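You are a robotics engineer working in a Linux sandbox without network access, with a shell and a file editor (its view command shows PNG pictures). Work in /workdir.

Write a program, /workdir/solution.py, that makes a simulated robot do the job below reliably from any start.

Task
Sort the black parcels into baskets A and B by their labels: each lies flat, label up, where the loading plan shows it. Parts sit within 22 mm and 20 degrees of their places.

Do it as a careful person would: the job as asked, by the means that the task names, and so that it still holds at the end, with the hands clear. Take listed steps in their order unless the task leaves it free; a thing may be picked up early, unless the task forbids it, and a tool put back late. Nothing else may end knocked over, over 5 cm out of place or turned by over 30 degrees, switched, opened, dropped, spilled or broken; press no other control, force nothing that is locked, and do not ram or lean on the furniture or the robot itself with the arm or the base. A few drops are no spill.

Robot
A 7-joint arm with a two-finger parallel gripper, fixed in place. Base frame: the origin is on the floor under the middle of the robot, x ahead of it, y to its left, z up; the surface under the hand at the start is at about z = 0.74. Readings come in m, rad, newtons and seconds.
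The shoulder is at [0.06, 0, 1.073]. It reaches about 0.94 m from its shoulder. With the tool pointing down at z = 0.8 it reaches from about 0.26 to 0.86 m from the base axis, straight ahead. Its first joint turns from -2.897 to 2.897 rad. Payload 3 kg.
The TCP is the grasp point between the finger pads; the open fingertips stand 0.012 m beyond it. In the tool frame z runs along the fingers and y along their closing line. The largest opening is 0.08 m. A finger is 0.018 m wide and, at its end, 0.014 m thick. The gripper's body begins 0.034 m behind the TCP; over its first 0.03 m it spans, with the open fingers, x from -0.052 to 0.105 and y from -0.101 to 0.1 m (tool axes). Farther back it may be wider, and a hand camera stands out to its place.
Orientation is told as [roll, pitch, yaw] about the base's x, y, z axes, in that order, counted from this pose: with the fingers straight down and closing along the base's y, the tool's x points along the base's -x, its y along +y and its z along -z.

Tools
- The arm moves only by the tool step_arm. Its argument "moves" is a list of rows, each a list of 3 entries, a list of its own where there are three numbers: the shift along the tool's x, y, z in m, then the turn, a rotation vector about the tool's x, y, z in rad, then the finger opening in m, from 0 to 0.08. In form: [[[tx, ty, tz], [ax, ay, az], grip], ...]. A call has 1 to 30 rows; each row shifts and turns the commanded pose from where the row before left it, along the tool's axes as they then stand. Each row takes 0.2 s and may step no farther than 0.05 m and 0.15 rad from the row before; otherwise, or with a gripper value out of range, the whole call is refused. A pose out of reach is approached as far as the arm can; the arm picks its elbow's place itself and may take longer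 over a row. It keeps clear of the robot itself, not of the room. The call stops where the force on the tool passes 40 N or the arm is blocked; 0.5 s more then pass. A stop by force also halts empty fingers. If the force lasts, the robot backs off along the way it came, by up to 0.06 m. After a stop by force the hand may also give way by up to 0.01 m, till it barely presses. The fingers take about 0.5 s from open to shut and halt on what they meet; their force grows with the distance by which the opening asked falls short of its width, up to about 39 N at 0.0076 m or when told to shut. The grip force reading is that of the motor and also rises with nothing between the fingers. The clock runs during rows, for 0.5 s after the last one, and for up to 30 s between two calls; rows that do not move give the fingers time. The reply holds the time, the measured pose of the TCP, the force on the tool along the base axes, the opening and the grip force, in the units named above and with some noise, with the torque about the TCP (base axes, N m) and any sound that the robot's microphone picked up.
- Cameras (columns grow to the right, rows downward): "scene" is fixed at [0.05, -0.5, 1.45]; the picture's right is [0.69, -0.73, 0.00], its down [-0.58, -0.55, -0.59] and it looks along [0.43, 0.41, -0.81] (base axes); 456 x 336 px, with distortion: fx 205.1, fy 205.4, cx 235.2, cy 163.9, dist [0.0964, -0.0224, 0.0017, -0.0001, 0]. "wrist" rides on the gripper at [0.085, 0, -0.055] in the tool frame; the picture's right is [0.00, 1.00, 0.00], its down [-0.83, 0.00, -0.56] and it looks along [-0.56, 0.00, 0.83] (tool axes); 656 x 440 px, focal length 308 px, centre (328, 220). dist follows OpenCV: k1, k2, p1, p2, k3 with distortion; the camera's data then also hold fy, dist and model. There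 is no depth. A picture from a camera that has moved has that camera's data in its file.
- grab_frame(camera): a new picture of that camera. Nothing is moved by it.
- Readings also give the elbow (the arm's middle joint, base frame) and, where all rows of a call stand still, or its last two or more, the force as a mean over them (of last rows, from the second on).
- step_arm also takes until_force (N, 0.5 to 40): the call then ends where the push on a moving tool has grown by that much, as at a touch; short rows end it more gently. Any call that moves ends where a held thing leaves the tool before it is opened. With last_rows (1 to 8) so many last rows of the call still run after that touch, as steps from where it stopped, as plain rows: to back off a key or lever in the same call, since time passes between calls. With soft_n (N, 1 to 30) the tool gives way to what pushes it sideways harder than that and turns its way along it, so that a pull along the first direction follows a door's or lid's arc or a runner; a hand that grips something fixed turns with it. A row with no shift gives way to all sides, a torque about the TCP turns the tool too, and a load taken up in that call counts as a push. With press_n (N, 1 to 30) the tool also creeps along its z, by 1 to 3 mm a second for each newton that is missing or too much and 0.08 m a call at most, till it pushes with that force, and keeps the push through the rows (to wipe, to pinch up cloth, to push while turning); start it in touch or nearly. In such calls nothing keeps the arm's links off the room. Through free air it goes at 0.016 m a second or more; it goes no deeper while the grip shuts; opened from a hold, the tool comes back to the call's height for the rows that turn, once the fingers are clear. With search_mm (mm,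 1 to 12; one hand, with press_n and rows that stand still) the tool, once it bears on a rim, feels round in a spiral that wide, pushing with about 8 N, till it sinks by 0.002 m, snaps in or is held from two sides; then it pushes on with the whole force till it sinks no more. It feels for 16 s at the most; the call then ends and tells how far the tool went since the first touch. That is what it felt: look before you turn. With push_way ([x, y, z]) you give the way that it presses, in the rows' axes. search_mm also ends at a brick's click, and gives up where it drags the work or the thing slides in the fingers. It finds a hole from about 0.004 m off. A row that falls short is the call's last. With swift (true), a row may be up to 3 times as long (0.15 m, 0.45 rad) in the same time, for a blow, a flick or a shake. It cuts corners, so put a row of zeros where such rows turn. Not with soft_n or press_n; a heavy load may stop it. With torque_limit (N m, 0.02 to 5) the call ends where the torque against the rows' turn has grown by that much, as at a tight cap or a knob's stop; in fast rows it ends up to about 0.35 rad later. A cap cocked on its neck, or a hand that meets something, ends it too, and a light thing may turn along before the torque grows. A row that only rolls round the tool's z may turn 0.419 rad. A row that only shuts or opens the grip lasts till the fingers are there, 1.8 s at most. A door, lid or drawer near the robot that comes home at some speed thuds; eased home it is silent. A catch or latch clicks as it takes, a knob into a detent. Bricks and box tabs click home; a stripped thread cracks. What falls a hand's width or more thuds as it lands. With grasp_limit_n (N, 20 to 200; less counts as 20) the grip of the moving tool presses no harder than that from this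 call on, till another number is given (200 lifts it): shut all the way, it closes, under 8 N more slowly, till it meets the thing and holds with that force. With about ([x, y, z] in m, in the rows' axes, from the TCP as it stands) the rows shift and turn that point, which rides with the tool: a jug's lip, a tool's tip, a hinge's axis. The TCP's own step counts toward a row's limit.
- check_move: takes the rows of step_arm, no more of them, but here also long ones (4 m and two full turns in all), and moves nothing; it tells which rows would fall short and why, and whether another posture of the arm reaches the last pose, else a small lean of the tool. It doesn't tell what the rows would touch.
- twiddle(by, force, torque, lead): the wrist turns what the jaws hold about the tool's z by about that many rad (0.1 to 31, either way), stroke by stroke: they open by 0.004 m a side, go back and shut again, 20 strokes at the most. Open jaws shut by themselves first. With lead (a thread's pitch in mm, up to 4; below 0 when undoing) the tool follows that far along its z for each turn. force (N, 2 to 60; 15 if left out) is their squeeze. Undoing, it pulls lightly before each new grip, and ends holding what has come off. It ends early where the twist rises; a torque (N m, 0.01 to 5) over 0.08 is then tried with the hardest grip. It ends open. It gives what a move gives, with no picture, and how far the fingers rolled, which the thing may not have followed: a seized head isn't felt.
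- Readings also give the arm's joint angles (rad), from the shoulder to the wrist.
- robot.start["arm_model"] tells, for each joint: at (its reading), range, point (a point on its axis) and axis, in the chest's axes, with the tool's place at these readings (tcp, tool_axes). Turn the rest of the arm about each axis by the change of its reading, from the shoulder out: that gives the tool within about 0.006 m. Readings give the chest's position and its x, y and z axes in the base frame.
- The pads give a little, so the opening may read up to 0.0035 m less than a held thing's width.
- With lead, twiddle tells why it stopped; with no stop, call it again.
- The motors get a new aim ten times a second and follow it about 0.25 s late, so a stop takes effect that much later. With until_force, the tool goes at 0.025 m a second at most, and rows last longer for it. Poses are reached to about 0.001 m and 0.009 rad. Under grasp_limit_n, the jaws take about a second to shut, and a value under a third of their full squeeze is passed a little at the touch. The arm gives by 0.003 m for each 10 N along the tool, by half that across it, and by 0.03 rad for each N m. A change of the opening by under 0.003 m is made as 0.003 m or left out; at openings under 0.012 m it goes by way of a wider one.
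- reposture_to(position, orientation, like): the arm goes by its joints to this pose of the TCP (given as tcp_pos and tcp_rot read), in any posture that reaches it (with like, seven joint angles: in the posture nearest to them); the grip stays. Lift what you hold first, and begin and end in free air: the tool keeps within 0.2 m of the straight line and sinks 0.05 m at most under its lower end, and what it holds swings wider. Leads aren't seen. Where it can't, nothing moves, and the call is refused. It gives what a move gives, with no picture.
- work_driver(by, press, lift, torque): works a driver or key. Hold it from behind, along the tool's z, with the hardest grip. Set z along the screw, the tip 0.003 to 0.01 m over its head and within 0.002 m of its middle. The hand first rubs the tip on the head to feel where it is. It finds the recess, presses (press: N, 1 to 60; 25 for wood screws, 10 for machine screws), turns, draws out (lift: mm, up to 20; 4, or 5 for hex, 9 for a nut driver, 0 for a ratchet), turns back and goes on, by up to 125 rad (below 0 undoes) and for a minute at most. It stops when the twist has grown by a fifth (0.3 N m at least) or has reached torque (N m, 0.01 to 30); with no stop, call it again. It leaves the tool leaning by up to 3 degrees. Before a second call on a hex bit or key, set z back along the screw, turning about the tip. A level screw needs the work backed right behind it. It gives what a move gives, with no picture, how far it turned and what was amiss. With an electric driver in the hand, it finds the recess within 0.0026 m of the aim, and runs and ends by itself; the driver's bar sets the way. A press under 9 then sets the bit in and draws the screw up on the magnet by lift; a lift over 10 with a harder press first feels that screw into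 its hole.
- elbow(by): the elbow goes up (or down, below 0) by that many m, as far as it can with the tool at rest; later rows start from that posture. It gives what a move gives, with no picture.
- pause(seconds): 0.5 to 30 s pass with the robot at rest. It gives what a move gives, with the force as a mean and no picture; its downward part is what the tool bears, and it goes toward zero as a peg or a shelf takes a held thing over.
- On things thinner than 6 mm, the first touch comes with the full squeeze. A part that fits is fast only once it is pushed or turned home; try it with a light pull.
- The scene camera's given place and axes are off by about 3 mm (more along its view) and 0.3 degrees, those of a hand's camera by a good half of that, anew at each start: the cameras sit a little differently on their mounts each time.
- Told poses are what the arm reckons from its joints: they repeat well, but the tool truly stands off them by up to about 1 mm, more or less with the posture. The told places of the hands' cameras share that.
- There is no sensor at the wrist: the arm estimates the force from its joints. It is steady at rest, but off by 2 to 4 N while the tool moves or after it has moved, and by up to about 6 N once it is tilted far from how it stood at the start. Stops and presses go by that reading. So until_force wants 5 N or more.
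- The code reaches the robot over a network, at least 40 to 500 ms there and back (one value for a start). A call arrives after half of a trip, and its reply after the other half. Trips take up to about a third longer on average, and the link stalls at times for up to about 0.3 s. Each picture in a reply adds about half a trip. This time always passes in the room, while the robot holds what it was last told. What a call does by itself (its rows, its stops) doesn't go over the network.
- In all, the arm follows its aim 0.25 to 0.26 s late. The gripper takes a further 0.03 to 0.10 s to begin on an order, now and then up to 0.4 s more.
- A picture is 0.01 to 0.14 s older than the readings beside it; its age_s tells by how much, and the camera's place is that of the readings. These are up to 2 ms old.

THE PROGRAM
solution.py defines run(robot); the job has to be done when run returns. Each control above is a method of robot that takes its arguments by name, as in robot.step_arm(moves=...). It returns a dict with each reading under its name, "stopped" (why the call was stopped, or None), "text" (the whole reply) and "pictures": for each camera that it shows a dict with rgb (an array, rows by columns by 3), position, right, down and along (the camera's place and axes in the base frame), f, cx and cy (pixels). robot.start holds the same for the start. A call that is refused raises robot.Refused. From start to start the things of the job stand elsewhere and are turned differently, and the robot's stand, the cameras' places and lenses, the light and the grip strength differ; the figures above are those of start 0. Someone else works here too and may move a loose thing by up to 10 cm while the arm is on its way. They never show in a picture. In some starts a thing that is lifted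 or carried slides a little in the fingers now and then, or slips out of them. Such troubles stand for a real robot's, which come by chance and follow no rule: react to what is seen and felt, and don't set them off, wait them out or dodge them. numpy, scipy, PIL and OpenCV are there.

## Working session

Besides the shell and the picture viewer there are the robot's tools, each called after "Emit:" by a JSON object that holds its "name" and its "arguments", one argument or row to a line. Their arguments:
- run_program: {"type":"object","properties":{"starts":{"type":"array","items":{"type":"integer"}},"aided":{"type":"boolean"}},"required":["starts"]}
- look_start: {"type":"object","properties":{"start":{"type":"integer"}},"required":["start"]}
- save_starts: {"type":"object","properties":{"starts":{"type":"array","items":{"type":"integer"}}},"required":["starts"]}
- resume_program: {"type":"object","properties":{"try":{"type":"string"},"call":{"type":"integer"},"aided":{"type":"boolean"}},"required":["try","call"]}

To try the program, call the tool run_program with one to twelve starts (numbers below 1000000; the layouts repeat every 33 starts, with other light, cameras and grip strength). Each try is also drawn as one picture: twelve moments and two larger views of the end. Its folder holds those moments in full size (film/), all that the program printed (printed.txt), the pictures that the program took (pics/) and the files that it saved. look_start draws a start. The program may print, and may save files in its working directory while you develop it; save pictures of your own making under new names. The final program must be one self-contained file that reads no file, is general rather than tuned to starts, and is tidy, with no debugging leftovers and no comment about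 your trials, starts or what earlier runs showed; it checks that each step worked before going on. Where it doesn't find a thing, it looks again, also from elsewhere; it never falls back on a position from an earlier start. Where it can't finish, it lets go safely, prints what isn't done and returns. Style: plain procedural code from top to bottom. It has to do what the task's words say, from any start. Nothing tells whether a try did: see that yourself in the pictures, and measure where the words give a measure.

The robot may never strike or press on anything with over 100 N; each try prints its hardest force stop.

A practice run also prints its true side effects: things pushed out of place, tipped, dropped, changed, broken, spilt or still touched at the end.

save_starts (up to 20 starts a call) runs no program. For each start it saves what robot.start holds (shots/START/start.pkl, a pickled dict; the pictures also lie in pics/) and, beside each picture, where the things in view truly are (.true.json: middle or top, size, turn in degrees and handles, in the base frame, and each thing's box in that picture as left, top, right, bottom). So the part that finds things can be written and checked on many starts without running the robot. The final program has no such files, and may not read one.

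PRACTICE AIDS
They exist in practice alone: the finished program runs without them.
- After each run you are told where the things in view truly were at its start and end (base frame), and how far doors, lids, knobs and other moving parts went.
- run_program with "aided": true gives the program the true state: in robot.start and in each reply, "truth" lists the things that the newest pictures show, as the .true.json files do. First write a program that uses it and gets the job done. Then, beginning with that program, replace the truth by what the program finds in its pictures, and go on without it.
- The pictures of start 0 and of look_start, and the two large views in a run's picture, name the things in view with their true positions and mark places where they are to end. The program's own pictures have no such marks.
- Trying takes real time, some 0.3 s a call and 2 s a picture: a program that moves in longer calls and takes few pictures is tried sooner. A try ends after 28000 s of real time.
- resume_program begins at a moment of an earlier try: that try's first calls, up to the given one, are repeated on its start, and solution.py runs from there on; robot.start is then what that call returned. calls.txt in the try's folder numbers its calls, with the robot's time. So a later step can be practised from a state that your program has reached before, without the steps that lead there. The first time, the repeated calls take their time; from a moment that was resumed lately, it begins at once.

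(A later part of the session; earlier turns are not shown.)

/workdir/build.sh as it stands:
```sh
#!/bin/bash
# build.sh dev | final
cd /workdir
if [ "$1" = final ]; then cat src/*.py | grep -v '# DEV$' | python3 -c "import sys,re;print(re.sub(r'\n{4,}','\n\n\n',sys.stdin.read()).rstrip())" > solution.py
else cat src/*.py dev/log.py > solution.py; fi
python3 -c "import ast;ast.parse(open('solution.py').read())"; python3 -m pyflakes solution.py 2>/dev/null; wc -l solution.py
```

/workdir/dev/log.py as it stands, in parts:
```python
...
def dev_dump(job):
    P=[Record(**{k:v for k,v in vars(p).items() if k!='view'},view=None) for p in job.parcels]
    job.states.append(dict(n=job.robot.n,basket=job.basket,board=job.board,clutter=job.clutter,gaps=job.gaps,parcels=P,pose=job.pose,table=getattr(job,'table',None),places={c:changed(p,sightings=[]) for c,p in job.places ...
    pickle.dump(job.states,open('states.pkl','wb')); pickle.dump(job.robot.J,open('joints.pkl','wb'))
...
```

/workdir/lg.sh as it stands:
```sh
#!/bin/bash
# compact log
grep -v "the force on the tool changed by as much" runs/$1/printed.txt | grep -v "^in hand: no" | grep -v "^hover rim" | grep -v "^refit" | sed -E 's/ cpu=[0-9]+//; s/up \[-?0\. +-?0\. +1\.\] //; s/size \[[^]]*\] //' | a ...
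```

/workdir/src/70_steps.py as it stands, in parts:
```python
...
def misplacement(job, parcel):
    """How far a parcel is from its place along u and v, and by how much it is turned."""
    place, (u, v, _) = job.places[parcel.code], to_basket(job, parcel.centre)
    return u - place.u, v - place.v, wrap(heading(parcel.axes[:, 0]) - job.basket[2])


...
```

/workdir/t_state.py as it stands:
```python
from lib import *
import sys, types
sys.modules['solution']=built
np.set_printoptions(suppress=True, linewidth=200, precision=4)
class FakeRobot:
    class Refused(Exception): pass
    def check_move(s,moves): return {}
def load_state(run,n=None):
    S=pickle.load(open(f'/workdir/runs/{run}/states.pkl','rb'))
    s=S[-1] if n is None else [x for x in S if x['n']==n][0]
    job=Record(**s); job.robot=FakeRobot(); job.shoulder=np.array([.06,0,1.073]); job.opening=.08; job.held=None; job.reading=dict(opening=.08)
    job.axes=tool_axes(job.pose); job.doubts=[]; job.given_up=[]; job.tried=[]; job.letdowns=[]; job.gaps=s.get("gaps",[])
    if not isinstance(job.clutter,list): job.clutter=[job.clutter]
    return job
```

Emit:
{"name": "run_program", "arguments": {
  "starts": [33,35,38,39,43,40],
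  "aided": false
}}

```text
start 33: the program ran to its end; ended at 1293 s after 832 calls; force stops 0; side effects: none; picture: runs/021_start33/film.png
truly, at the start (base frame, m): 
truly, at the end (base frame, m): route parcel middle [0.596, 0.084, 0.755], turned -90.0 degrees; route parcel middle [0.596, -0.006, 0.759], turned -90.0 degrees; route parcel middle [0.527, 0.086, 0.756], turned -90.0 degrees; route parcel middle [0.542, -0.004, 0.757], turned -90.0 degrees; route parcel middle [0.457, 0.084, 0.754], turned -91.0 degrees; route parcel middle [0.474, -0.006, 0.758], turned -90.0 degrees; route parcel middle [0.404, 0.09, 0.76], turned -90.0 degrees; route parcel middle [0.595, -0.157, 0.758], turned -90.0 degrees; route parcel middle [0.598, -0.248, 0.757], turned -89.0 degrees; route parcel middle [0.542, -0.159, 0.754], turned -90.0 degrees; route parcel middle [0.543, -0.25, 0.756], turned -89.0 degrees; route parcel middle [0.474, -0.157, 0.759], turned -91.0 degrees; route parcel middle [0.473, -0.248, 0.755], turned -90.0 degrees; double basket middle [0.5, -0.08, 0.785], turned -90.0 degrees; loading plan middle [0.825, 0.008, 0.873], turned -84.0 degrees
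truly, parts that move: brown mailer right inner wall turns from 90 (shut) to 0 (open) degrees: 0 at the start, 0 to 0 on the way, 0 at the end
pu=62 n=13 stow B6 [374. -25. 752.] yaw 102 up [0. 0. 1.] size [77. 40. 24.] | [(374, -25, 756, 102, 0), (169, -27, 759, 0, 0)]
in hand: no label
hover rim [ 1.3 -0.7 -0.2] 1.0
== #595 t=918 cpu=68 n=13 drag A2 [-304.  -34.  755.] yaw 116 up [0. 0. 1.] size [74. 42. 30.] | [(-304, -34, 782, 0, 0), (-364, 1, 782, 0, 0)]
== #610 t=942 cpu=70 n=13 stow A2 [-365.    1.  755.] yaw 116 up [0. 0. 1.] size [74. 42. 30.] | [(-365, 1, 756, 116, 0), (-74, 27, 759, 0, 0)]
   #621 stopped: stopped in row 7: the held thing left the tool; the commanded pose is now the measured one [0.5068, 0.2371, 0.8714] [-0.2, -0.1, -1.1]
Trying again: a move ended early (stopped in row 7: the held thing left the tool; the commanded pose is now the measured one).
== #633 t=974 cpu=73 n=13 carry A2 [-344.    6.  755.] yaw 105 up [0. 0. 1.] size [74. 42. 30.] | [(-349, 25, 759, 105, 18), (-380, -6, 759, 105, 18)]
== #656 t=1004 cpu=75 n=13 stow A2 [-376.  -26.  755.] yaw 104 up [0. 0. 1.] size [74. 42. 30.] | [(-376, -26, 756, 104, 0), (-74, 27, 759, 0, 0)]
in hand: no label
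hover rim [ 0.2 -2.3 -0.3] 1.0
== #681 t=1038 cpu=78 n=13 push A2 [-73.  27. 758.] yaw 0 up [ 0. -0.  1.] size [74. 42. 30.] | [(-76, -27, 759, 0, 0), (-76, 27, 759, 0, 0), (-76, 1, 759, 0, 0), (-76, 27, 759, 0, 0)]
== #698 t=1066 cpu=80 n=13 stow A4 [-440.  146.  754.] yaw -112 up [0. 0. 1.] size [83. 38. 27.] | [(-440, 146, 756, -112, 0), (-74, 27, 759, 0, 0)]
in hand: no label
hover rim [-0.2 -1.7 -0.3] 1.0
== #725 t=1115 cpu=84 n=13 push A4 [-75.  26. 757.] yaw 0 up [0. 0. 1.] size [83. 38. 27.] | [(-76, -15, 759, 0, 0), (-76, 8, 759, 0, 0)]
== #738 t=1135 cpu=95 n=13 drag A6 [-307.  151.  755.] yaw -23 up [0. 0. 1.] size [74. 34. 29.] | [(-307, 151, 781, -60, 0), (-341, 160, 781, -60, 0)]
== #755 t=1173 cpu=97 n=13 carry A6 [-341.  160.  755.] yaw -23 up [0. 0. 1.] size [74. 34. 30.] | [(-359, 168, 759, 157, 18), (-395, 73, 759, -173, 18)]
== #777 t=1205 cpu=98 n=13 stow A6 [-374.   76.  755.] yaw 6 up [0. 0. 1.] size [74. 34. 30.] | [(-374, 76, 756, 6, 0), (-73, -26, 759, 0, 0)]
in hand: no label
hover rim [ 0.4 -0.4  0.5] 0.92
unwind [ 1.89  0.56 -2.18  2.33  0.82  1.41  0.94] [ 0.19 -0.32 -0.31  2.39  0.32  1.11  1.33]
== #803 t=1252 cpu=103 n=13 check
== #827 t=1286 cpu=114 n=13 check
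END # 832 t 1293.2 cpu 114
A1 2,2,0 | A2 -2,1,-0 | A3 2,-6,-0 | A4 -4,10,0 | A5 4,-12,-1 | A6 -2,5,0 | A7 -2,-1,-0 | B1 -1,1,-0 | B2 -1,3,1 | B3 2,10,-0 | B4 -0,11,1 | B5 0,6,-1 | B6 -1,4,-0 | 
All parcels are in their places.

start 35: the program ran to its end; ended at 1170 s after 774 calls; force stops 0; side effects: none; picture: runs/021_start35/film.png
truly, at the start (base frame, m): route parcel middle [0.524, -0.506, 0.752], turned 45.0 degrees; route parcel middle [0.478, 0.254, 0.756], turned -93.0 degrees; route parcel middle [0.481, -0.376, 0.753], turned 8.0 degrees; route parcel middle [0.687, 0.415, 0.754], turned -33.0 degrees; route parcel middle [0.421, -0.525, 0.751], turned -151.0 degrees; route parcel middle [0.731, 0.234, 0.755], turned 27.0 degrees; route parcel middle [0.811, -0.451, 0.757], turned 140.0 degrees; route parcel middle [0.413, 0.388, 0.755], turned 172.0 degrees; route parcel middle [0.364, 0.29, 0.754], turned -26.0 degrees; route parcel middle [0.638, -0.389, 0.75], turned -125.0 degrees; route parcel middle [0.52, 0.381, 0.753], turned 24.0 degrees; route parcel middle [0.575, 0.292, 0.755], turned 86.0 degrees; route parcel middle [0.378, -0.446, 0.752], turned 7.0 degrees; double basket middle [0.5, -0.08, 0.785], turned -90.0 degrees; loading plan middle [0.799, -0.09, 0.873], turned -95.0 degrees
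truly, at the end (base frame, m): route parcel middle [0.596, 0.089, 0.755], turned -90.0 degrees; route parcel middle [0.596, -0.005, 0.759], turned -90.0 degrees; route parcel middle [0.543, 0.09, 0.756], turned -90.0 degrees; route parcel middle [0.527, -0.008, 0.757], turned -89.0 degrees; route parcel middle [0.473, 0.09, 0.754], turned -90.0 degrees; route parcel middle [0.454, -0.007, 0.758], turned -89.0 degrees; route parcel middle [0.403, 0.089, 0.76], turned -90.0 degrees; route parcel middle [0.596, -0.156, 0.758], turned -89.0 degrees; route parcel middle [0.596, -0.25, 0.757], turned -89.0 degrees; route parcel middle [0.526, -0.157, 0.754], turned -90.0 degrees; route parcel middle [0.528, -0.248, 0.756], turned -90.0 degrees; route parcel middle [0.457, -0.155, 0.759], turned -89.0 degrees; route parcel middle [0.459, -0.249, 0.755], turned -90.0 degrees; double basket middle [0.5, -0.08, 0.785], turned -90.0 degrees; loading plan middle [0.799, -0.09, 0.873], turned -95.0 degrees
truly, parts that move: brown mailer right inner wall turns from 90 (shut) to 0 (open) degrees: 0 at the start, 0 to 0 on the way, 0 at the end; brown mailer right lid wing turns from 90 (shut) to 0 (open) degrees: 0 at the start, 0 to 0 on the way, 0 at the end; brown mailer tuck flap turns from 90 (shut) to 0 (open) degrees: -0 at the start, -0 to -0 on the way, -0 at the end; brown mailer lid turns from 90 (shut) to 0 (open) degrees: -0 at the start, -0 to -0 on the way, -0 at the end
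6 -0.1] 0.4 [ 0.   0.6 -0.2] [0.81 0.82 0.94 0.95]
refit [-0.3  0.9 -0. ] 2.7 [-0.2  2.  -0.1] [0.73 0.78 0.94 0.95]
== #533 t=799 cpu=64 n=13 carry None [349.  -1. 753.] yaw -111 up [-0. -0. -1.] size [64. 38. 27.] | [(355, 14, 759, -111, -30), (-376, -20, 788, 99, 60)]
refit [ 1.4 -1.9  0.1] 1.7 [ 0.  -0.1  0.1] [0.76 0.83 0.91 0.97]
   drift 3.7
refit [-0.6 -1.6 -0.1] 0.8 [-0.2  0.2 -0.1] [0.33 0.37 0.89 0.94]
== #556 t=836 cpu=66 n=13 carry None [-374.  -26.  772.] yaw -7 up [-1. -0.  0.] size [64. 38. 27.] | [(-373, -31, 788, 99, -45), (-377, -9, 759, 99, 45)]
refit [-0.8  0.4  0.1] 0.0 [ 0.3 -0.4 -0.9] [0.3  0.32 0.72 0.8 ]
== #577 t=869 cpu=68 n=13 carry B3 [308. 138. 751.] yaw -35 up [0. 0. 1.] size [86. 46. 22.] | [(324, 126, 759, -35, 18), (366, 39, 759, -35, 18)]
   drift 3.3
== #600 t=902 cpu=70 n=13 stow B3 [350.  49. 751.] yaw -34 up [0. 0. 1.] size [86. 46. 21.] | [(350, 49, 756, 146, 0), (75, 25, 759, -180, 0)]
in hand [-0.1  0.6  0. ] -0.3
hover rim [-0.3  1.8  0.3] 0.62
unwind [ 1.71  0.67 -2.05  2.41  0.3   0.93 -2.13] [-0.55 -0.3   0.29  2.41 -0.35  0.95 -1.64]
== #627 t=949 cpu=74 n=13 drag A7 [372. 311. 756.] yaw -131 up [0. 0. 1.] size [66. 41. 31.] | [(410, 282, 786, 60, -32), (410, 162, 786, 60, -32)]
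== #643 t=972 cpu=76 n=13 stow A7 [371. 192. 756.] yaw -131 up [0. 0. 1.] size [66. 41. 32.] | [(371, 192, 756, 49, 0), (-170, -27, 759, -180, 0)]
in hand: no label
hover rim [-0.4  0.2 -0.2] 1.0
== #667 t=1007 cpu=78 n=13 push A7 [-170.  -27.  759.] yaw 0 up [0. 0. 1.] size [66. 41. 32.] | [(-170, 27, 759, -180, 0), (-170, -27, 759, -180, 0), (-170, 0, 759, -180, 0), (-170, -27, 759, -180, 0)]
== #684 t=1034 cpu=80 n=13 stow A3 [-373.  -24.  753.] yaw 101 up [0. 0. 1.] size [65. 37. 26.] | [(-373, -24, 756, -79, 0), (-170, 26, 759, -180, 0)]
in hand [-0.1  0.2 -3.7] 0.3
hover rim [-0.6  0.7 -0. ] 1.0
== #708 t=1071 cpu=83 n=13 push A3 [-170.   26.  756.] yaw 0 up [0. 0. 1.] size [65. 37. 26.] | [(-170, -14, 759, -180, 0), (-170, 10, 759, -180, 0)]
== #721 t=1091 cpu=84 n=13 stow A5 [445. -79. 751.] yaw -61 up [0. 0. 1.] size [71. 45. 21.] | [(445, -79, 756, 119, 0), (-170, -27, 759, -180, 0)]
in hand [ 0.2  0.1 -0.5] -0.2
hover rim [-0.2  0.6 -0.1] 1.0
== #745 t=1129 cpu=88 n=13 check
== #769 t=1163 cpu=97 n=13 check
END # 774 t 1169.8 cpu 97
A1 -1,0,0 | A2 0,-0,1 | A3 0,10,0 | A4 3,-5,0 | A5 0,5,1 | A6 2,-14,1 | A7 0,-0,-0 | B1 1,-0,1 | B2 0,0,0 | B3 1,-5,0 | B4 -2,-4,-0 | B5 0,-11,1 | B6 -1,-8,0 | 
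All parcels are in their places.

start 38: the program ran to its end; ended at 1238 s after 766 calls; force stops 0; side effects: none; picture: runs/021_start38/film.png
truly, at the start (base frame, m): 
truly, at the end (base frame, m): route parcel middle [0.358, 0.484, 0.755], turned -45.0 degrees; route parcel middle [0.424, 0.417, 0.759], turned -44.0 degrees; route parcel middle [0.319, 0.448, 0.756], turned -45.0 degrees; route parcel middle [0.374, 0.368, 0.757], turned -45.0 degrees; route parcel middle [0.272, 0.396, 0.754], turned -45.0 degrees; route parcel middle [0.326, 0.318, 0.758], turned -44.0 degrees; route parcel middle [0.223, 0.347, 0.76], turned -45.0 degrees; route parcel middle [0.53, 0.311, 0.758], turned -44.0 degrees; route parcel middle [0.599, 0.247, 0.757], turned -44.0 degrees; route parcel middle [0.494, 0.273, 0.754], turned -45.0 degrees; route parcel middle [0.549, 0.195, 0.756], turned -45.0 degrees; route parcel middle [0.445, 0.224, 0.759], turned -45.0 degrees; route parcel middle [0.501, 0.147, 0.755], turned -45.0 degrees; double basket middle [0.41, 0.297, 0.785], turned -45.0 degrees; loading plan middle [0.684, 0.495, 0.873], turned -50.0 degrees
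truly, parts that move: brown mailer right inner wall turns from 90 (shut) to 0 (open) degrees: 0 at the start, 0 to 0 on the way, 0 at the end
it [-1.  -1.8  0.2] 2.2 [ 0.4  0.7 -0.1] [0.3  0.35 0.79 0.9 ]
== #523 t=854 cpu=57 n=13 carry None [400. -77. 773.] yaw -40 up [ 1. -0.  0.] size [66. 39. 27.] | [(399, -83, 790, 83, -45), (392, 23, 759, -7, 45)]
refit [ 0.  -0.3 -0.3] 0.4 [-0.6  0.  -0.8] [0.29 0.31 0.65 0.72]
== #545 t=889 cpu=59 n=13 carry A1 [414. 238. 752.] yaw -115 up [0. 0. 1.] size [84. 42. 24.] | [(414, 238, 759, -115, 18), (375, 175, 759, -115, 18)]
== #568 t=926 cpu=60 n=13 stow A1 [375. 176. 752.] yaw -115 up [0. 0. 1.] size [84. 42. 24.] | [(375, 176, 756, 65, 0), (-170, 26, 759, -180, 0)]
in hand [-1.1 -1.  -0.5] 0.0
hover rim [-0.5  0.8  0.1] 1.0
== #594 t=968 cpu=63 n=13 push A1 [-170.   27.  755.] yaw 0 up [0. 0. 1.] size [84. 42. 24.] | [(-169, -27, 759, -180, 0), (-169, 27, 759, -180, 0), (-169, -1, 759, -180, 0), (-169, 27, 759, -180, 0)]
== #611 t=997 cpu=64 n=13 stow A3 [375.  26. 754.] yaw -8 up [0. 0. 1.] size [66. 39. 27.] | [(375, 26, 756, 172, 0), (-170, 26, 759, -180, 0)]
replan
== #617 t=1006 cpu=65 n=13 stow A3 [307.  -6. 754.] yaw -4 up [0. 0. 1.] size [66. 39. 27.] | [(307, -6, 756, 176, 0), (-170, 26, 759, -180, 0)]
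replan
== #622 t=1010 cpu=66 n=13 stow A3 [292. -12. 754.] yaw -4 up [0. 0. 1.] size [66. 39. 27.] | [(302, -13, 756, 176, 0), (-160, 27, 759, -180, 0)]
in hand: no label
hover rim [-0.6  1.1  0.2] 1.0
== #646 t=1045 cpu=69 n=13 push A3 [-171.   27.  757.] yaw -1 up [-0.  0.  1.] size [66. 39. 27.] | [(-170, -15, 759, -180, 0), (-169, 9, 759, -180, 0)]
== #659 t=1066 cpu=70 n=13 push A3 [-170.   40.  757.] yaw 0 up [0. 0. 1.] size [66. 39. 27.] | [(-170, -2, 759, -180, 0), (-169, 9, 759, -180, 0)]
== #672 t=1087 cpu=71 n=13 stow A5 [ 482. -120.  751.] yaw -89 up [0. 0. 1.] size [72. 46. 22.] | [(482, -120, 756, 91, 0), (-169, -27, 759, -180, 0)]
   drift 3.1
in hand [-0.6 -0.7 -0.7] 0.3
hover rim [-0.6  1.6  0.1] 1.0
== #698 t=1129 cpu=75 n=13 drag A4 [-373.  342.  753.] yaw 52 up [0. 0. 1.] size [86. 41. 25.] | [(-373, 335, 780, 90, -32), (-350, 248, 780, 90, -32)]
== #713 t=1155 cpu=76 n=13 stow A4 [-350.  254.  754.] yaw 52 up [0. 0. 1.] size [86. 41. 29.] | [(-350, 254, 756, 52, 0), (-75, 25, 759, 0, 0)]
in hand: no label
hover rim [ 0.1 -0.1 -0.2] 1.0
== #737 t=1192 cpu=81 n=13 check
== #761 t=1229 cpu=91 n=13 check
END # 766 t 1237.1 cpu 91
A1 1,-2,0 | A2 0,-2,1 | A3 -2,10,-0 | A4 -0,-8,-0 | A5 1,5,-0 | A6 1,-13,1 | A7 1,-1,-1 | B1 -1,-3,1 | B2 -1,1,1 | B3 1,10,-0 | B4 1,-7,-0 | B5 1,5,-0 | B6 -0,-10,0 | 
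All parcels are in their places.

start 39: the program ran to its end; ended at 1421 s after 780 calls; force stops 0; side effects: none; picture: runs/021_start39/film.png
truly, at the start (base frame, m): route parcel middle [0.768, 0.3, 0.752], turned 151.0 degrees; route parcel middle [0.021, 0.631, 0.756], turned -12.0 degrees; route parcel middle [0.525, 0.21, 0.753], turned 40.0 degrees; route parcel middle [0.052, 0.815, 0.754], turned 7.0 degrees; route parcel middle [0.621, 0.092, 0.751], turned -176.0 degrees; route parcel middle [0.226, 0.771, 0.755], turned -64.0 degrees; route parcel middle [0.595, 0.326, 0.757], turned 34.0 degrees; route parcel middle [-0.183, 0.67, 0.755], turned 102.0 degrees; route parcel middle [-0.071, 0.605, 0.754], turned -38.0 degrees; route parcel middle [0.635, 0.237, 0.75], turned 132.0 degrees; route parcel middle [-0.083, 0.749, 0.753], turned 12.0 degrees; route parcel middle [0.106, 0.725, 0.755], turned -66.0 degrees; route parcel middle [0.462, 0.123, 0.752], turned 44.0 degrees; double basket middle [0.269, 0.438, 0.785], turned -45.0 degrees
truly, at the end (base frame, m): route parcel middle [0.217, 0.629, 0.755], turned -45.0 degrees; route parcel middle [0.285, 0.561, 0.759], turned -45.0 degrees; route parcel middle [0.168, 0.579, 0.756], turned -45.0 degrees; route parcel middle [0.234, 0.512, 0.757], turned -45.0 degrees; route parcel middle [0.118, 0.529, 0.754], turned -45.0 degrees; route parcel middle [0.185, 0.461, 0.758], turned -44.0 degrees; route parcel middle [0.079, 0.491, 0.76], turned -45.0 degrees; route parcel middle [0.39, 0.453, 0.758], turned -44.0 degrees; route parcel middle [0.458, 0.388, 0.757], turned -44.0 degrees; route parcel middle [0.352, 0.416, 0.754], turned -44.0 degrees; route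 parcel middle [0.409, 0.339, 0.756], turned -45.0 degrees; route parcel middle [0.304, 0.368, 0.759], turned -45.0 degrees; route parcel middle [0.36, 0.291, 0.755], turned -45.0 degrees; double basket middle [0.269, 0.439, 0.785], turned -45.0 degrees; loading plan middle [0.546, 0.633, 0.873], turned -36.0 degrees
truly, parts that move: brown mailer right inner wall turns from 90 (shut) to 0 (open) degrees: 0 at the start, 0 to 0 on the way, 0 at the end
 [-400.  -75.  777.] yaw 35 up [-1. -0. -0.] size [74. 37. 26.] | [(-403, -80, 798, -124, 60), (-376, -71, 759, 86, -30)]
refit [-0.2  0.4 -0.1] 1.9 [-0.1  0.1 -1.3] [0.29 0.31 0.59 0.63]
== #541 t=977 cpu=63 n=13 stow B4 [-376.  -49.  754.] yaw 86 up [0. 0. 1.] size [74. 37. 27.] | [(-376, -49, 756, 86, 0), (170, 27, 759, 0, 0)]
in hand [-0.2  0.5 -4.3] 0.7
hover rim [ 0.3 -0.9  0. ] 1.0
== #566 t=1019 cpu=67 n=13 carry None [343.  18. 753.] yaw -96 up [ 0.  0. -1.] size [66. 37. 27.] | [(343, 18, 756, 174, 0), (375, 25, 756, 174, 0)]
refit [-0.3 -0.4 -0.4] 0.4 [-0.1  0.7 -0.8] [0.82 0.83 0.94 0.94]
refit [-0.3 -0.5  0.2] 0.3 [-0.   1.5  0.3] [0.79 0.82 0.96 0.96]
== #588 t=1056 cpu=69 n=13 carry None [375.  24. 754.] yaw -95 up [-0. -0. -1.] size [66. 38. 27.] | [(376, 41, 759, 85, 45), (375, 20, 790, 85, -45)]
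refit [-1. -1.  0.] 0.4 [ 0.  -0.2  0.1] [0.81 0.82 0.94 0.93]
refit [ 1.1  1.2 -0.1] 0.2 [-0.2 -0.7 -0.3] [0.32 0.36 0.82 0.97]
== #609 t=1094 cpu=70 n=13 carry None [374.  26. 773.] yaw -40 up [-1. -0.  0.] size [66. 37. 27.] | [(375, 32, 790, -95, -45), (382, 10, 759, -65, 45)]
refit [-0.2 -1.4 -0.4] 2.4 [-0.9  0.2 -2.3] [0.29 0.34 0.68 0.82]
== #632 t=1145 cpu=72 n=13 stow A3 [377.  25. 754.] yaw -65 up [0. 0. 1.] size [66. 37. 27.] | [(377, 25, 756, 115, 0), (-171, 26, 759, -180, 0)]
in hand [-0.9 -0.2  0.1] -0.4
hover rim [-0.4  1.8  0.1] 1.0
== #656 t=1189 cpu=78 n=13 drag A6 [-266.  204.  755.] yaw -18 up [0. 0. 1.] size [78. 36. 30.] | [(-266, 204, 782, -30, 0), (-386, -4, 782, -30, 0)]
== #673 t=1227 cpu=80 n=13 stow A6 [-387.   -3.  755.] yaw -19 up [0. 0. 1.] size [78. 36. 30.] | [(-387, -3, 756, -19, 0), (-75, -27, 759, 0, 0)]
in hand: no label
hover rim [ 0.9 -0.9  0.1] 0.67
== #699 t=1278 cpu=84 n=13 push A6 [-75. -26. 758.] yaw 0 up [0. 0. 1.] size [78. 36. 30.] | [(-76, 14, 759, 0, 0), (-76, -10, 759, 0, 0)]
== #712 t=1303 cpu=87 n=13 drag A4 [-419.  113.  754.] yaw 52 up [0. 0. 1.] size [85. 40. 28.] | [(-420, 110, 782, 75, -17), (-407, 61, 782, 75, -17)]
== #727 t=1329 cpu=89 n=13 stow A4 [-407.   65.  754.] yaw 52 up [0. 0. 1.] size [85. 40. 28.] | [(-407, 65, 756, 52, 0), (-75, 27, 759, 0, 0)]
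in hand: no label
hover rim [ 0.7 -0.7 -0.4] 0.91
== #751 t=1371 cpu=93 n=13 check
== #775 t=1412 cpu=103 n=13 check
END # 780 t 1420.2 cpu 103
A1 -0,1,0 | A2 0,0,0 | A3 1,-4,1 | A4 -1,-6,-0 | A5 -0,-9,0 | A6 -0,-11,1 | A7 -1,1,0 | B1 1,-1,1 | B2 -0,0,1 | B3 1,10,0 | B4 0,-4,0 | B5 0,7,-0 | B6 -1,-8,0 | 
All parcels are in their places.

start 43: the program ran to its end; ended at 1154 s after 775 calls; force stops 0; side effects: none; picture: runs/021_start43/film.png
truly, at the start (base frame, m): route parcel middle [0.736, 0.201, 0.752], turned 78.0 degrees; route parcel middle [0.101, 0.628, 0.756], turned -24.0 degrees; route parcel middle [0.632, 0.23, 0.753], turned 23.0 degrees; route parcel middle [0.202, 0.827, 0.754], turned -128.0 degrees; route parcel middle [0.588, 0.063, 0.751], turned -120.0 degrees; route parcel middle [0.316, 0.786, 0.755], turned 59.0 degrees; route parcel middle [0.757, 0.365, 0.757], turned 139.0 degrees; route parcel middle [0.02, 0.835, 0.755], turned 21.0 degrees; route parcel middle [0.022, 0.565, 0.754], turned -3.0 degrees; route parcel middle [0.678, 0.121, 0.75], turned 118.0 degrees; route parcel middle [0.025, 0.72, 0.753], turned 69.0 degrees; route parcel middle [0.172, 0.722, 0.755], turned -71.0 degrees; route parcel middle [0.528, 0.117, 0.752], turned -153.0 degrees; double basket middle [0.339, 0.438, 0.785], turned -45.0 degrees
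truly, at the end (base frame, m): route parcel middle [0.286, 0.627, 0.755], turned -45.0 degrees; route parcel middle [0.354, 0.558, 0.759], turned -45.0 degrees; route parcel middle [0.247, 0.588, 0.756], turned -45.0 degrees; route parcel middle [0.304, 0.511, 0.757], turned -45.0 degrees; route parcel middle [0.199, 0.539, 0.754], turned -45.0 degrees; route parcel middle [0.254, 0.459, 0.758], turned -44.0 degrees; route parcel middle [0.149, 0.488, 0.76], turned -45.0 degrees; route parcel middle [0.465, 0.446, 0.758], turned -45.0 degrees; route parcel middle [0.528, 0.386, 0.757], turned -44.0 degrees; route parcel middle [0.421, 0.415, 0.754], turned -45.0 degrees; route parcel middle [0.477, 0.338, 0.756], turned -45.0 degrees; route parcel middle [0.373, 0.366, 0.759], turned -45.0 degrees; route parcel middle [0.429, 0.288, 0.755], turned -45.0 degrees; double basket middle [0.34, 0.438, 0.785], turned -45.0 degrees; loading plan middle [0.598, 0.607, 0.873], turned -42.0 degrees
truly, parts that move: brown mailer right inner wall turns from 90 (shut) to 0 (open) degrees: 0 at the start, 0 to 0 on the way, 0 at the end
aw 104 up [0. 0. 1.] size [77. 36. 30.] | [(-426, -75, 756, 104, 0), (-75, -26, 759, 0, 0)]
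in hand: no label
hover rim [ 1.5 -2.  -0.3] 0.56
== #491 t=732 cpu=60 n=13 push A6 [-75. -28. 758.] yaw 0 up [0. 0. 1.] size [77. 36. 30.] | [(-76, 13, 759, 0, 0), (-75, -11, 759, 0, 0)]
== #504 t=752 cpu=62 n=13 carry B4 [-283.  -38.  754.] yaw -176 up [0. 0. 1.] size [75. 37. 27.] | [(-283, -38, 759, -176, 35), (-375, -50, 759, -146, 35)]
== #526 t=786 cpu=64 n=13 stow B4 [-374.  -51.  753.] yaw -146 up [0. 0. 1.] size [75. 37. 27.] | [(-374, -51, 756, -146, 0), (170, 27, 759, 0, 0)]
in hand: no label
hover rim [ 0.6 -1.4 -0. ] 0.73
== #553 t=823 cpu=67 n=13 carry A4 [-372.  178.  754.] yaw -83 up [0. 0. 1.] size [86. 40. 27.] | [(-372, 178, 759, -83, 18), (-375, -50, 759, -83, 18)]
== #577 t=858 cpu=69 n=13 stow A4 [-375.  -49.  754.] yaw -83 up [0. 0. 1.] size [86. 40. 27.] | [(-375, -49, 756, -83, 0), (-75, 26, 759, 0, 0)]
in hand: no label
hover rim [ 2.3 -3.6 -0.6] 0.59
== #604 t=898 cpu=74 n=13 drag B1 [-506.   54.  755.] yaw 66 up [0. 0. 1.] size [83. 45. 29.] | [(-503, 52, 784, 150, -17), (-413, 52, 784, 150, -17)]
== #619 t=924 cpu=75 n=13 stow B1 [-444.   60.  755.] yaw 67 up [0. 0. 1.] size [83. 45. 29.] | [(-448, 51, 756, -113, 0), (72, 27, 759, -180, 0)]
in hand: no label
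hover rim [-1.2  0.8  0.4] 0.75
== #643 t=958 cpu=78 n=13 push B1 [ 83.  27. 758.] yaw 0 up [0. 0. 1.] size [83. 45. 29.] | [(83, -27, 759, -180, 0), (83, 27, 759, -180, 0), (83, -1, 759, -180, 0), (83, 27, 759, -180, 0)]
== #660 t=984 cpu=79 n=13 stow B3 [464.  15. 751.] yaw 163 up [0. 0. 1.] size [87. 45. 22.] | [(464, 15, 756, -17, 0), (75, 22, 759, -180, 0)]
in hand: no label
hover rim [-2.8  1.5  0.6] 0.68
== #687 t=1026 cpu=82 n=13 push B3 [ 74.  22. 754.] yaw 0 up [0. 0. 1.] size [87. 45. 22.] | [(75, -23, 759, -180, 0), (75, 6, 759, -180, 0)]
== #700 t=1046 cpu=83 n=13 carry B5 [-320.   82.  755.] yaw -27 up [0. 0. 1.] size [66. 41. 29.] | [(-320, 82, 756, -27, 0), (-375, -25, 756, -57, 0)]
== #723 t=1079 cpu=85 n=13 stow B5 [-376.  -25.  755.] yaw -56 up [0. 0. 1.] size [66. 41. 29.] | [(-376, -25, 756, 124, 0), (75, -28, 759, -180, 0)]
in hand: no label
hover rim [-0.7  1.3 -0.5] 0.9
== #746 t=1115 cpu=88 n=13 check
== #770 t=1148 cpu=97 n=13 check
END # 775 t 1154.0 cpu 97
A1 -2,-1,0 | A2 -1,-1,0 | A3 -1,8,0 | A4 -2,-5,-0 | A5 -1,5,0 | A6 -0,-12,1 | A7 -1,-2,-0 | B1 7,-3,0 | B2 0,-0,1 | B3 -1,9,-0 | B4 -2,-6,0 | B5 -1,5,0 | B6 -1,-11,0 | 
All parcels are in their places.

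start 40: the program ran to its end; ended at 1221 s after 825 calls; force stops 0; side effects: none; picture: runs/021_start40/film.png
truly, at the start (base frame, m): 
truly, at the end (base frame, m): route parcel middle [0.323, 0.59, 0.755], turned -45.0 degrees; route parcel middle [0.392, 0.521, 0.759], turned -45.0 degrees; route parcel middle [0.274, 0.542, 0.756], turned -45.0 degrees; route parcel middle [0.351, 0.485, 0.757], turned -45.0 degrees; route parcel middle [0.227, 0.487, 0.754], turned -45.0 degrees; route parcel middle [0.303, 0.438, 0.758], turned -45.0 degrees; route parcel middle [0.185, 0.453, 0.76], turned -45.0 degrees; route parcel middle [0.496, 0.415, 0.758], turned -45.0 degrees; route parcel middle [0.562, 0.351, 0.757], turned -44.0 degrees; route parcel middle [0.459, 0.38, 0.754], turned -45.0 degrees; route parcel middle [0.525, 0.311, 0.756], turned -45.0 degrees; route parcel middle [0.409, 0.33, 0.759], turned -45.0 degrees; route parcel middle [0.476, 0.263, 0.755], turned -44.0 degrees; double basket middle [0.375, 0.403, 0.785], turned -45.0 degrees; loading plan middle [0.592, 0.622, 0.873], turned -45.0 degrees
truly, parts that move: brown mailer right inner wall turns from 90 (shut) to 0 (open) degrees: 0 at the start, 0 to 0 on the way, 0 at the end
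 size [65. 36. 27.] | [(288, 31, 759, 175, -18), (375, 50, 759, 175, -18)]
refit [-0.1 -0.9  0.1] 0.5 [-0.2  0.5  0.3] [0.81 0.82 0.95 0.95]
refit [-1.   0.4  0.1] 1.2 [0.  1.2 0.2] [0.74 0.77 0.95 0.96]
== #576 t=850 cpu=68 n=13 carry None [375.  49. 753.] yaw -96 up [ 0.  0. -1.] size [65. 37. 27.] | [(373, 33, 759, 84, -30), (426, -70, 789, 84, 60)]
refit [-1. -1.  0.] 1.7 [-0.8 -0.3  0. ] [0.75 0.76 0.92 0.94]
refit [-0.6 -0.9 -0.1] 0.9 [-0.1 -0.4 -0.3] [0.3  0.32 0.81 0.9 ]
== #597 t=882 cpu=69 n=13 carry None [424. -75. 772.] yaw 49 up [ 1. -0.  0.] size [65. 37. 27.] | [(424, -81, 789, 84, -45), (391, 48, 759, -6, 45)]
refit [-1.  -0.6 -0.7] 0.2 [-1.4 -0.5 -2.3] [0.29 0.33 0.68 0.83]
== #619 t=914 cpu=71 n=13 stow A3 [376.  49. 754.] yaw 174 up [0. 0. 1.] size [65. 36. 27.] | [(376, 49, 756, -6, 0), (-169, 26, 759, -180, 0)]
in hand [ 0.1 -0.2 -0.8] 0.4
hover rim [-1.4 -0.7 -0. ] 1.0
== #645 t=951 cpu=75 n=13 carry A4 [-440.  146.  753.] yaw -80 up [0. 0. 1.] size [86. 39. 26.] | [(-440, 146, 759, -80, 18), (-375, 0, 759, -80, 18)]
== #667 t=981 cpu=76 n=13 stow A4 [-374.   -0.  753.] yaw -79 up [0. 0. 1.] size [86. 39. 26.] | [(-374, 0, 756, -79, 0), (-75, 27, 759, 0, 0)]
refit [-0.6 -1.7 -1.1] 0.2 [ 0.   0.  -2.2] [0.45 0.47 0.74 0.82]
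in hand: no label
hover rim [ 0.7 -1.4 -0.4] 0.67
== #693 t=1021 cpu=80 n=13 push A4 [-76.  26. 756.] yaw 1 up [0. 0. 1.] size [86. 39. 26.] | [(-76, -16, 759, 0, 0), (-76, 7, 759, 0, 0)]
== #706 t=1041 cpu=82 n=13 carry B6 [ 307. -110.  752.] yaw -55 up [0. 0. 1.] size [80. 42. 25.] | [(312, -118, 759, -55, 18), (381, -8, 759, -55, 18)]
refit [1.1 1.9 0. ] 0.3 [0. 0. 0.] [0.46 0.53 0.85 0.93]
== #729 t=1072 cpu=84 n=13 stow B6 [375.  -1. 752.] yaw -54 up [0. 0. 1.] size [80. 42. 25.] | [(375, -1, 756, -54, 0), (170, -26, 759, 0, 0)]
in hand: no label
hover rim [ 0.4  0.1 -0. ] 1.0
== #754 t=1105 cpu=89 n=13 drag A6 [-312.  290.  754.] yaw -161 up [0. 0. 1.] size [77. 35. 27.] | [(-350, 261, 782, -60, 32), (-389, 116, 782, -60, 32)]
== #771 t=1135 cpu=91 n=13 stow A6 [-352.  146.  754.] yaw -162 up [0. 0. 1.] size [77. 35. 28.] | [(-352, 146, 756, -162, 0), (-75, -26, 759, 0, 0)]
in hand: no label
hover rim [ 1.  -1.9 -0.2] 0.56
== #796 t=1177 cpu=95 n=13 check
== #820 t=1214 cpu=107 n=13 check
END # 825 t 1220.6 cpu 107
A1 -1,-1,-0 | A2 3,-1,0 | A3 -1,-5,1 | A4 -1,11,-1 | A5 5,-12,-0 | A6 -1,7,0 | A7 -1,-1,-0 | B1 2,-2,-0 | B2 0,-1,1 | B3 1,11,0 | B4 2,9,0 | B5 -0,4,0 | B6 1,5,1 | 
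All parcels are in their places.
```

```bash
cd /workdir && for r in 33 35 38 39 43 40; do echo "--- $r"; grep -n "Trying again\|LEANT\|Stopped" runs/021_start$r/printed.txt | cut -c1-150 | head -30; grep "drift" runs/021_start$r/printed.txt | awk '{printf "%s ",$2}'; echo; done; OMP_NUM_THREADS=1 python3 t_arm.py 021_start33 021_start35 021_start38 021_start39 021_start43 021_start40 2>&1 | head -6; ls runs/021_start40 runs/021_start40/film
```

```text
--- 33
68:Trying again: a move ended early (stopped in row 7: the held thing left the tool; the commanded pose is now the measured one).
4.0 3.3 
--- 35
19:Trying again: a move ended early (stopped in row 6: the held thing left the tool; the commanded pose is now the measured one).
47:Trying again: a move ended early (stopped in row 10: the held thing left the tool; the commanded pose is now the measured one).
3.5 3.2 3.7 3.3 
--- 38
3.1 3.1 
--- 39
24:Trying again: a parcel is not where it was.
3.2 3.4 
--- 43
28:Trying again: a move ended early (stopped in row 18: the held thing left the tool; the commanded pose is now the measured one).
35:Trying again: a move ended early (stopped in row 7: the held thing left the tool; the commanded pose is now the measured one).
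3.8 3.8 
--- 40
3.3 4.6 
run n pos tilt rel | gap part table | rollerr bend q6 swivel model
start40 764 [-351, 260, 784] 32 6 29 0 117 14 36 25 -21 9
start40 765 [-389, 117, 784] 32 -1 30 1 104 32 11 5 -3 13
start40 763 [-350, 260, 786] 32 6 32 0 121 13 36 25 -21 11
start40 190 [-417, -89, 758] 45 -19 36 1 109 81 -18 31 -14 12
start40 191 [-417, -89, 758] 45 -19 36 1 110 81 -18 31 -14 15
runs/021_start40:
calls.txt
film
film.png
joints.pkl
pics
printed.txt
solution.py
states.pkl

runs/021_start40/film:
00_0s.png
01_33s.png
02_92s.png
03_134s.png
04_188s.png
05_292s.png
06_409s.png
07_630s.png
08_740s.png
09_866s.png
10_1069s.png
11_1221s.png
```

View /workdir/runs/021_start33/film.png

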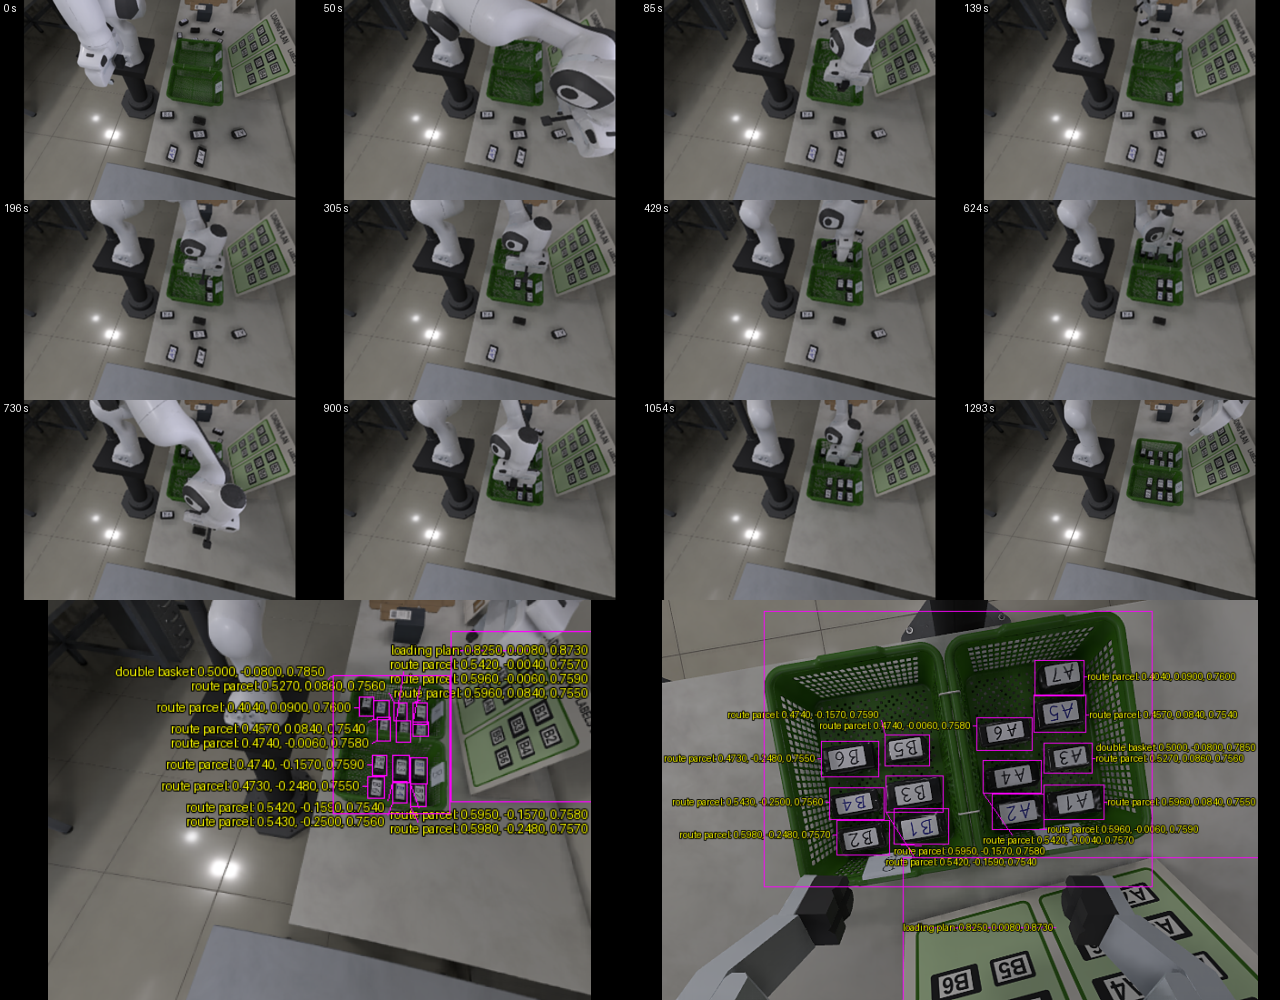

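```bash
cd /workdir && cat >> dev/log.py <<'EOF'
import builtins
def print(*a,**k):
    with open('log.txt','a') as f: builtins.print(*a,**k,file=f)
    s=' '.join(map(str,a))
    if s.startswith(('Trying','Stopped','All parcels','Not in','END')) or 'LEANT' in s: builtins.print(s[:90])
def dev_end(job):
    dev_dump(job)
    E=[(np.hypot(*misplacement(job,p)[:2]),abs(misplacement(job,p)[2])) for p in job.parcels if p.code]
    print('END #',job.robot.n,'n',len(job.parcels),'worst',(np.max(E,0)*[1e3,1]).round(1) if E else None)
EOF
sed -i 's#runs/$1/printed.txt#runs/$1/log.txt#' lg.sh
cat > chk.py <<'EOF'
"""chk.py < pasted 'truly, at the end' lines: worst true distance and turn from the plan's places."""
import re,sys,numpy as np
C='A1 A2 A3 A4 A5 A6 A7 B1 B2 B3 B4 B5 B6'.split()
def place(c):
    k=int(c[1])-1
    return np.array([(-1 if c[0]=='A' else 1)*.1225+(-1,1)[k%2]*.0474,(.097,.0323,-.0323,-.097)[k//2]])
for line in sys.stdin:
    if not line.strip(): continue
    name,rest=line.split(':',1)
    N=np.array(re.findall(r'-?\d+\.?\d*',rest),float).reshape(-1,4); P,b=N[:13],N[13]
    a=np.radians(b[3]); R=np.array([[np.cos(a),-np.sin(a)],[np.sin(a),np.cos(a)]])
    d=np.array([np.linalg.norm((p[:2]-b[:2])@R-place(c)) for p,c in zip(P,C)]); t=np.abs((P[:,3]-b[3]+180)%360-180)
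    print(name,f'worst {d.max()*1e3:.1f} mm ({C[d.argmax()]}), {t.max():.0f} deg, z {P[:,2].min()}..{P[:,2].max()}')
EOF
python3 chk.py <<'EOF'
35: [0.596, 0.089, 0.755] -90 [0.596, -0.005, 0.759] -90 [0.543, 0.09, 0.756] -90 [0.527, -0.008, 0.757] -89 [0.473, 0.09, 0.754] -90 [0.454, -0.007, 0.758] -89 [0.403, 0.089, 0.76] -90 [0.596, -0.156, 0.758] -89 [0.596, -0.25, 0.757] -89 [0.526, -0.157, 0.754] -90 [0.528, -0.248, 0.756] -90 [0.457, -0.155, 0.759] -89 [0.459, -0.249, 0.755] -90 [0.5, -0.08, 0.785] -90
EOF
./build.sh dev
```

```text
35 worst 13.9 mm (A6), 1 deg, z 0.754..0.76
1902 solution.py
```

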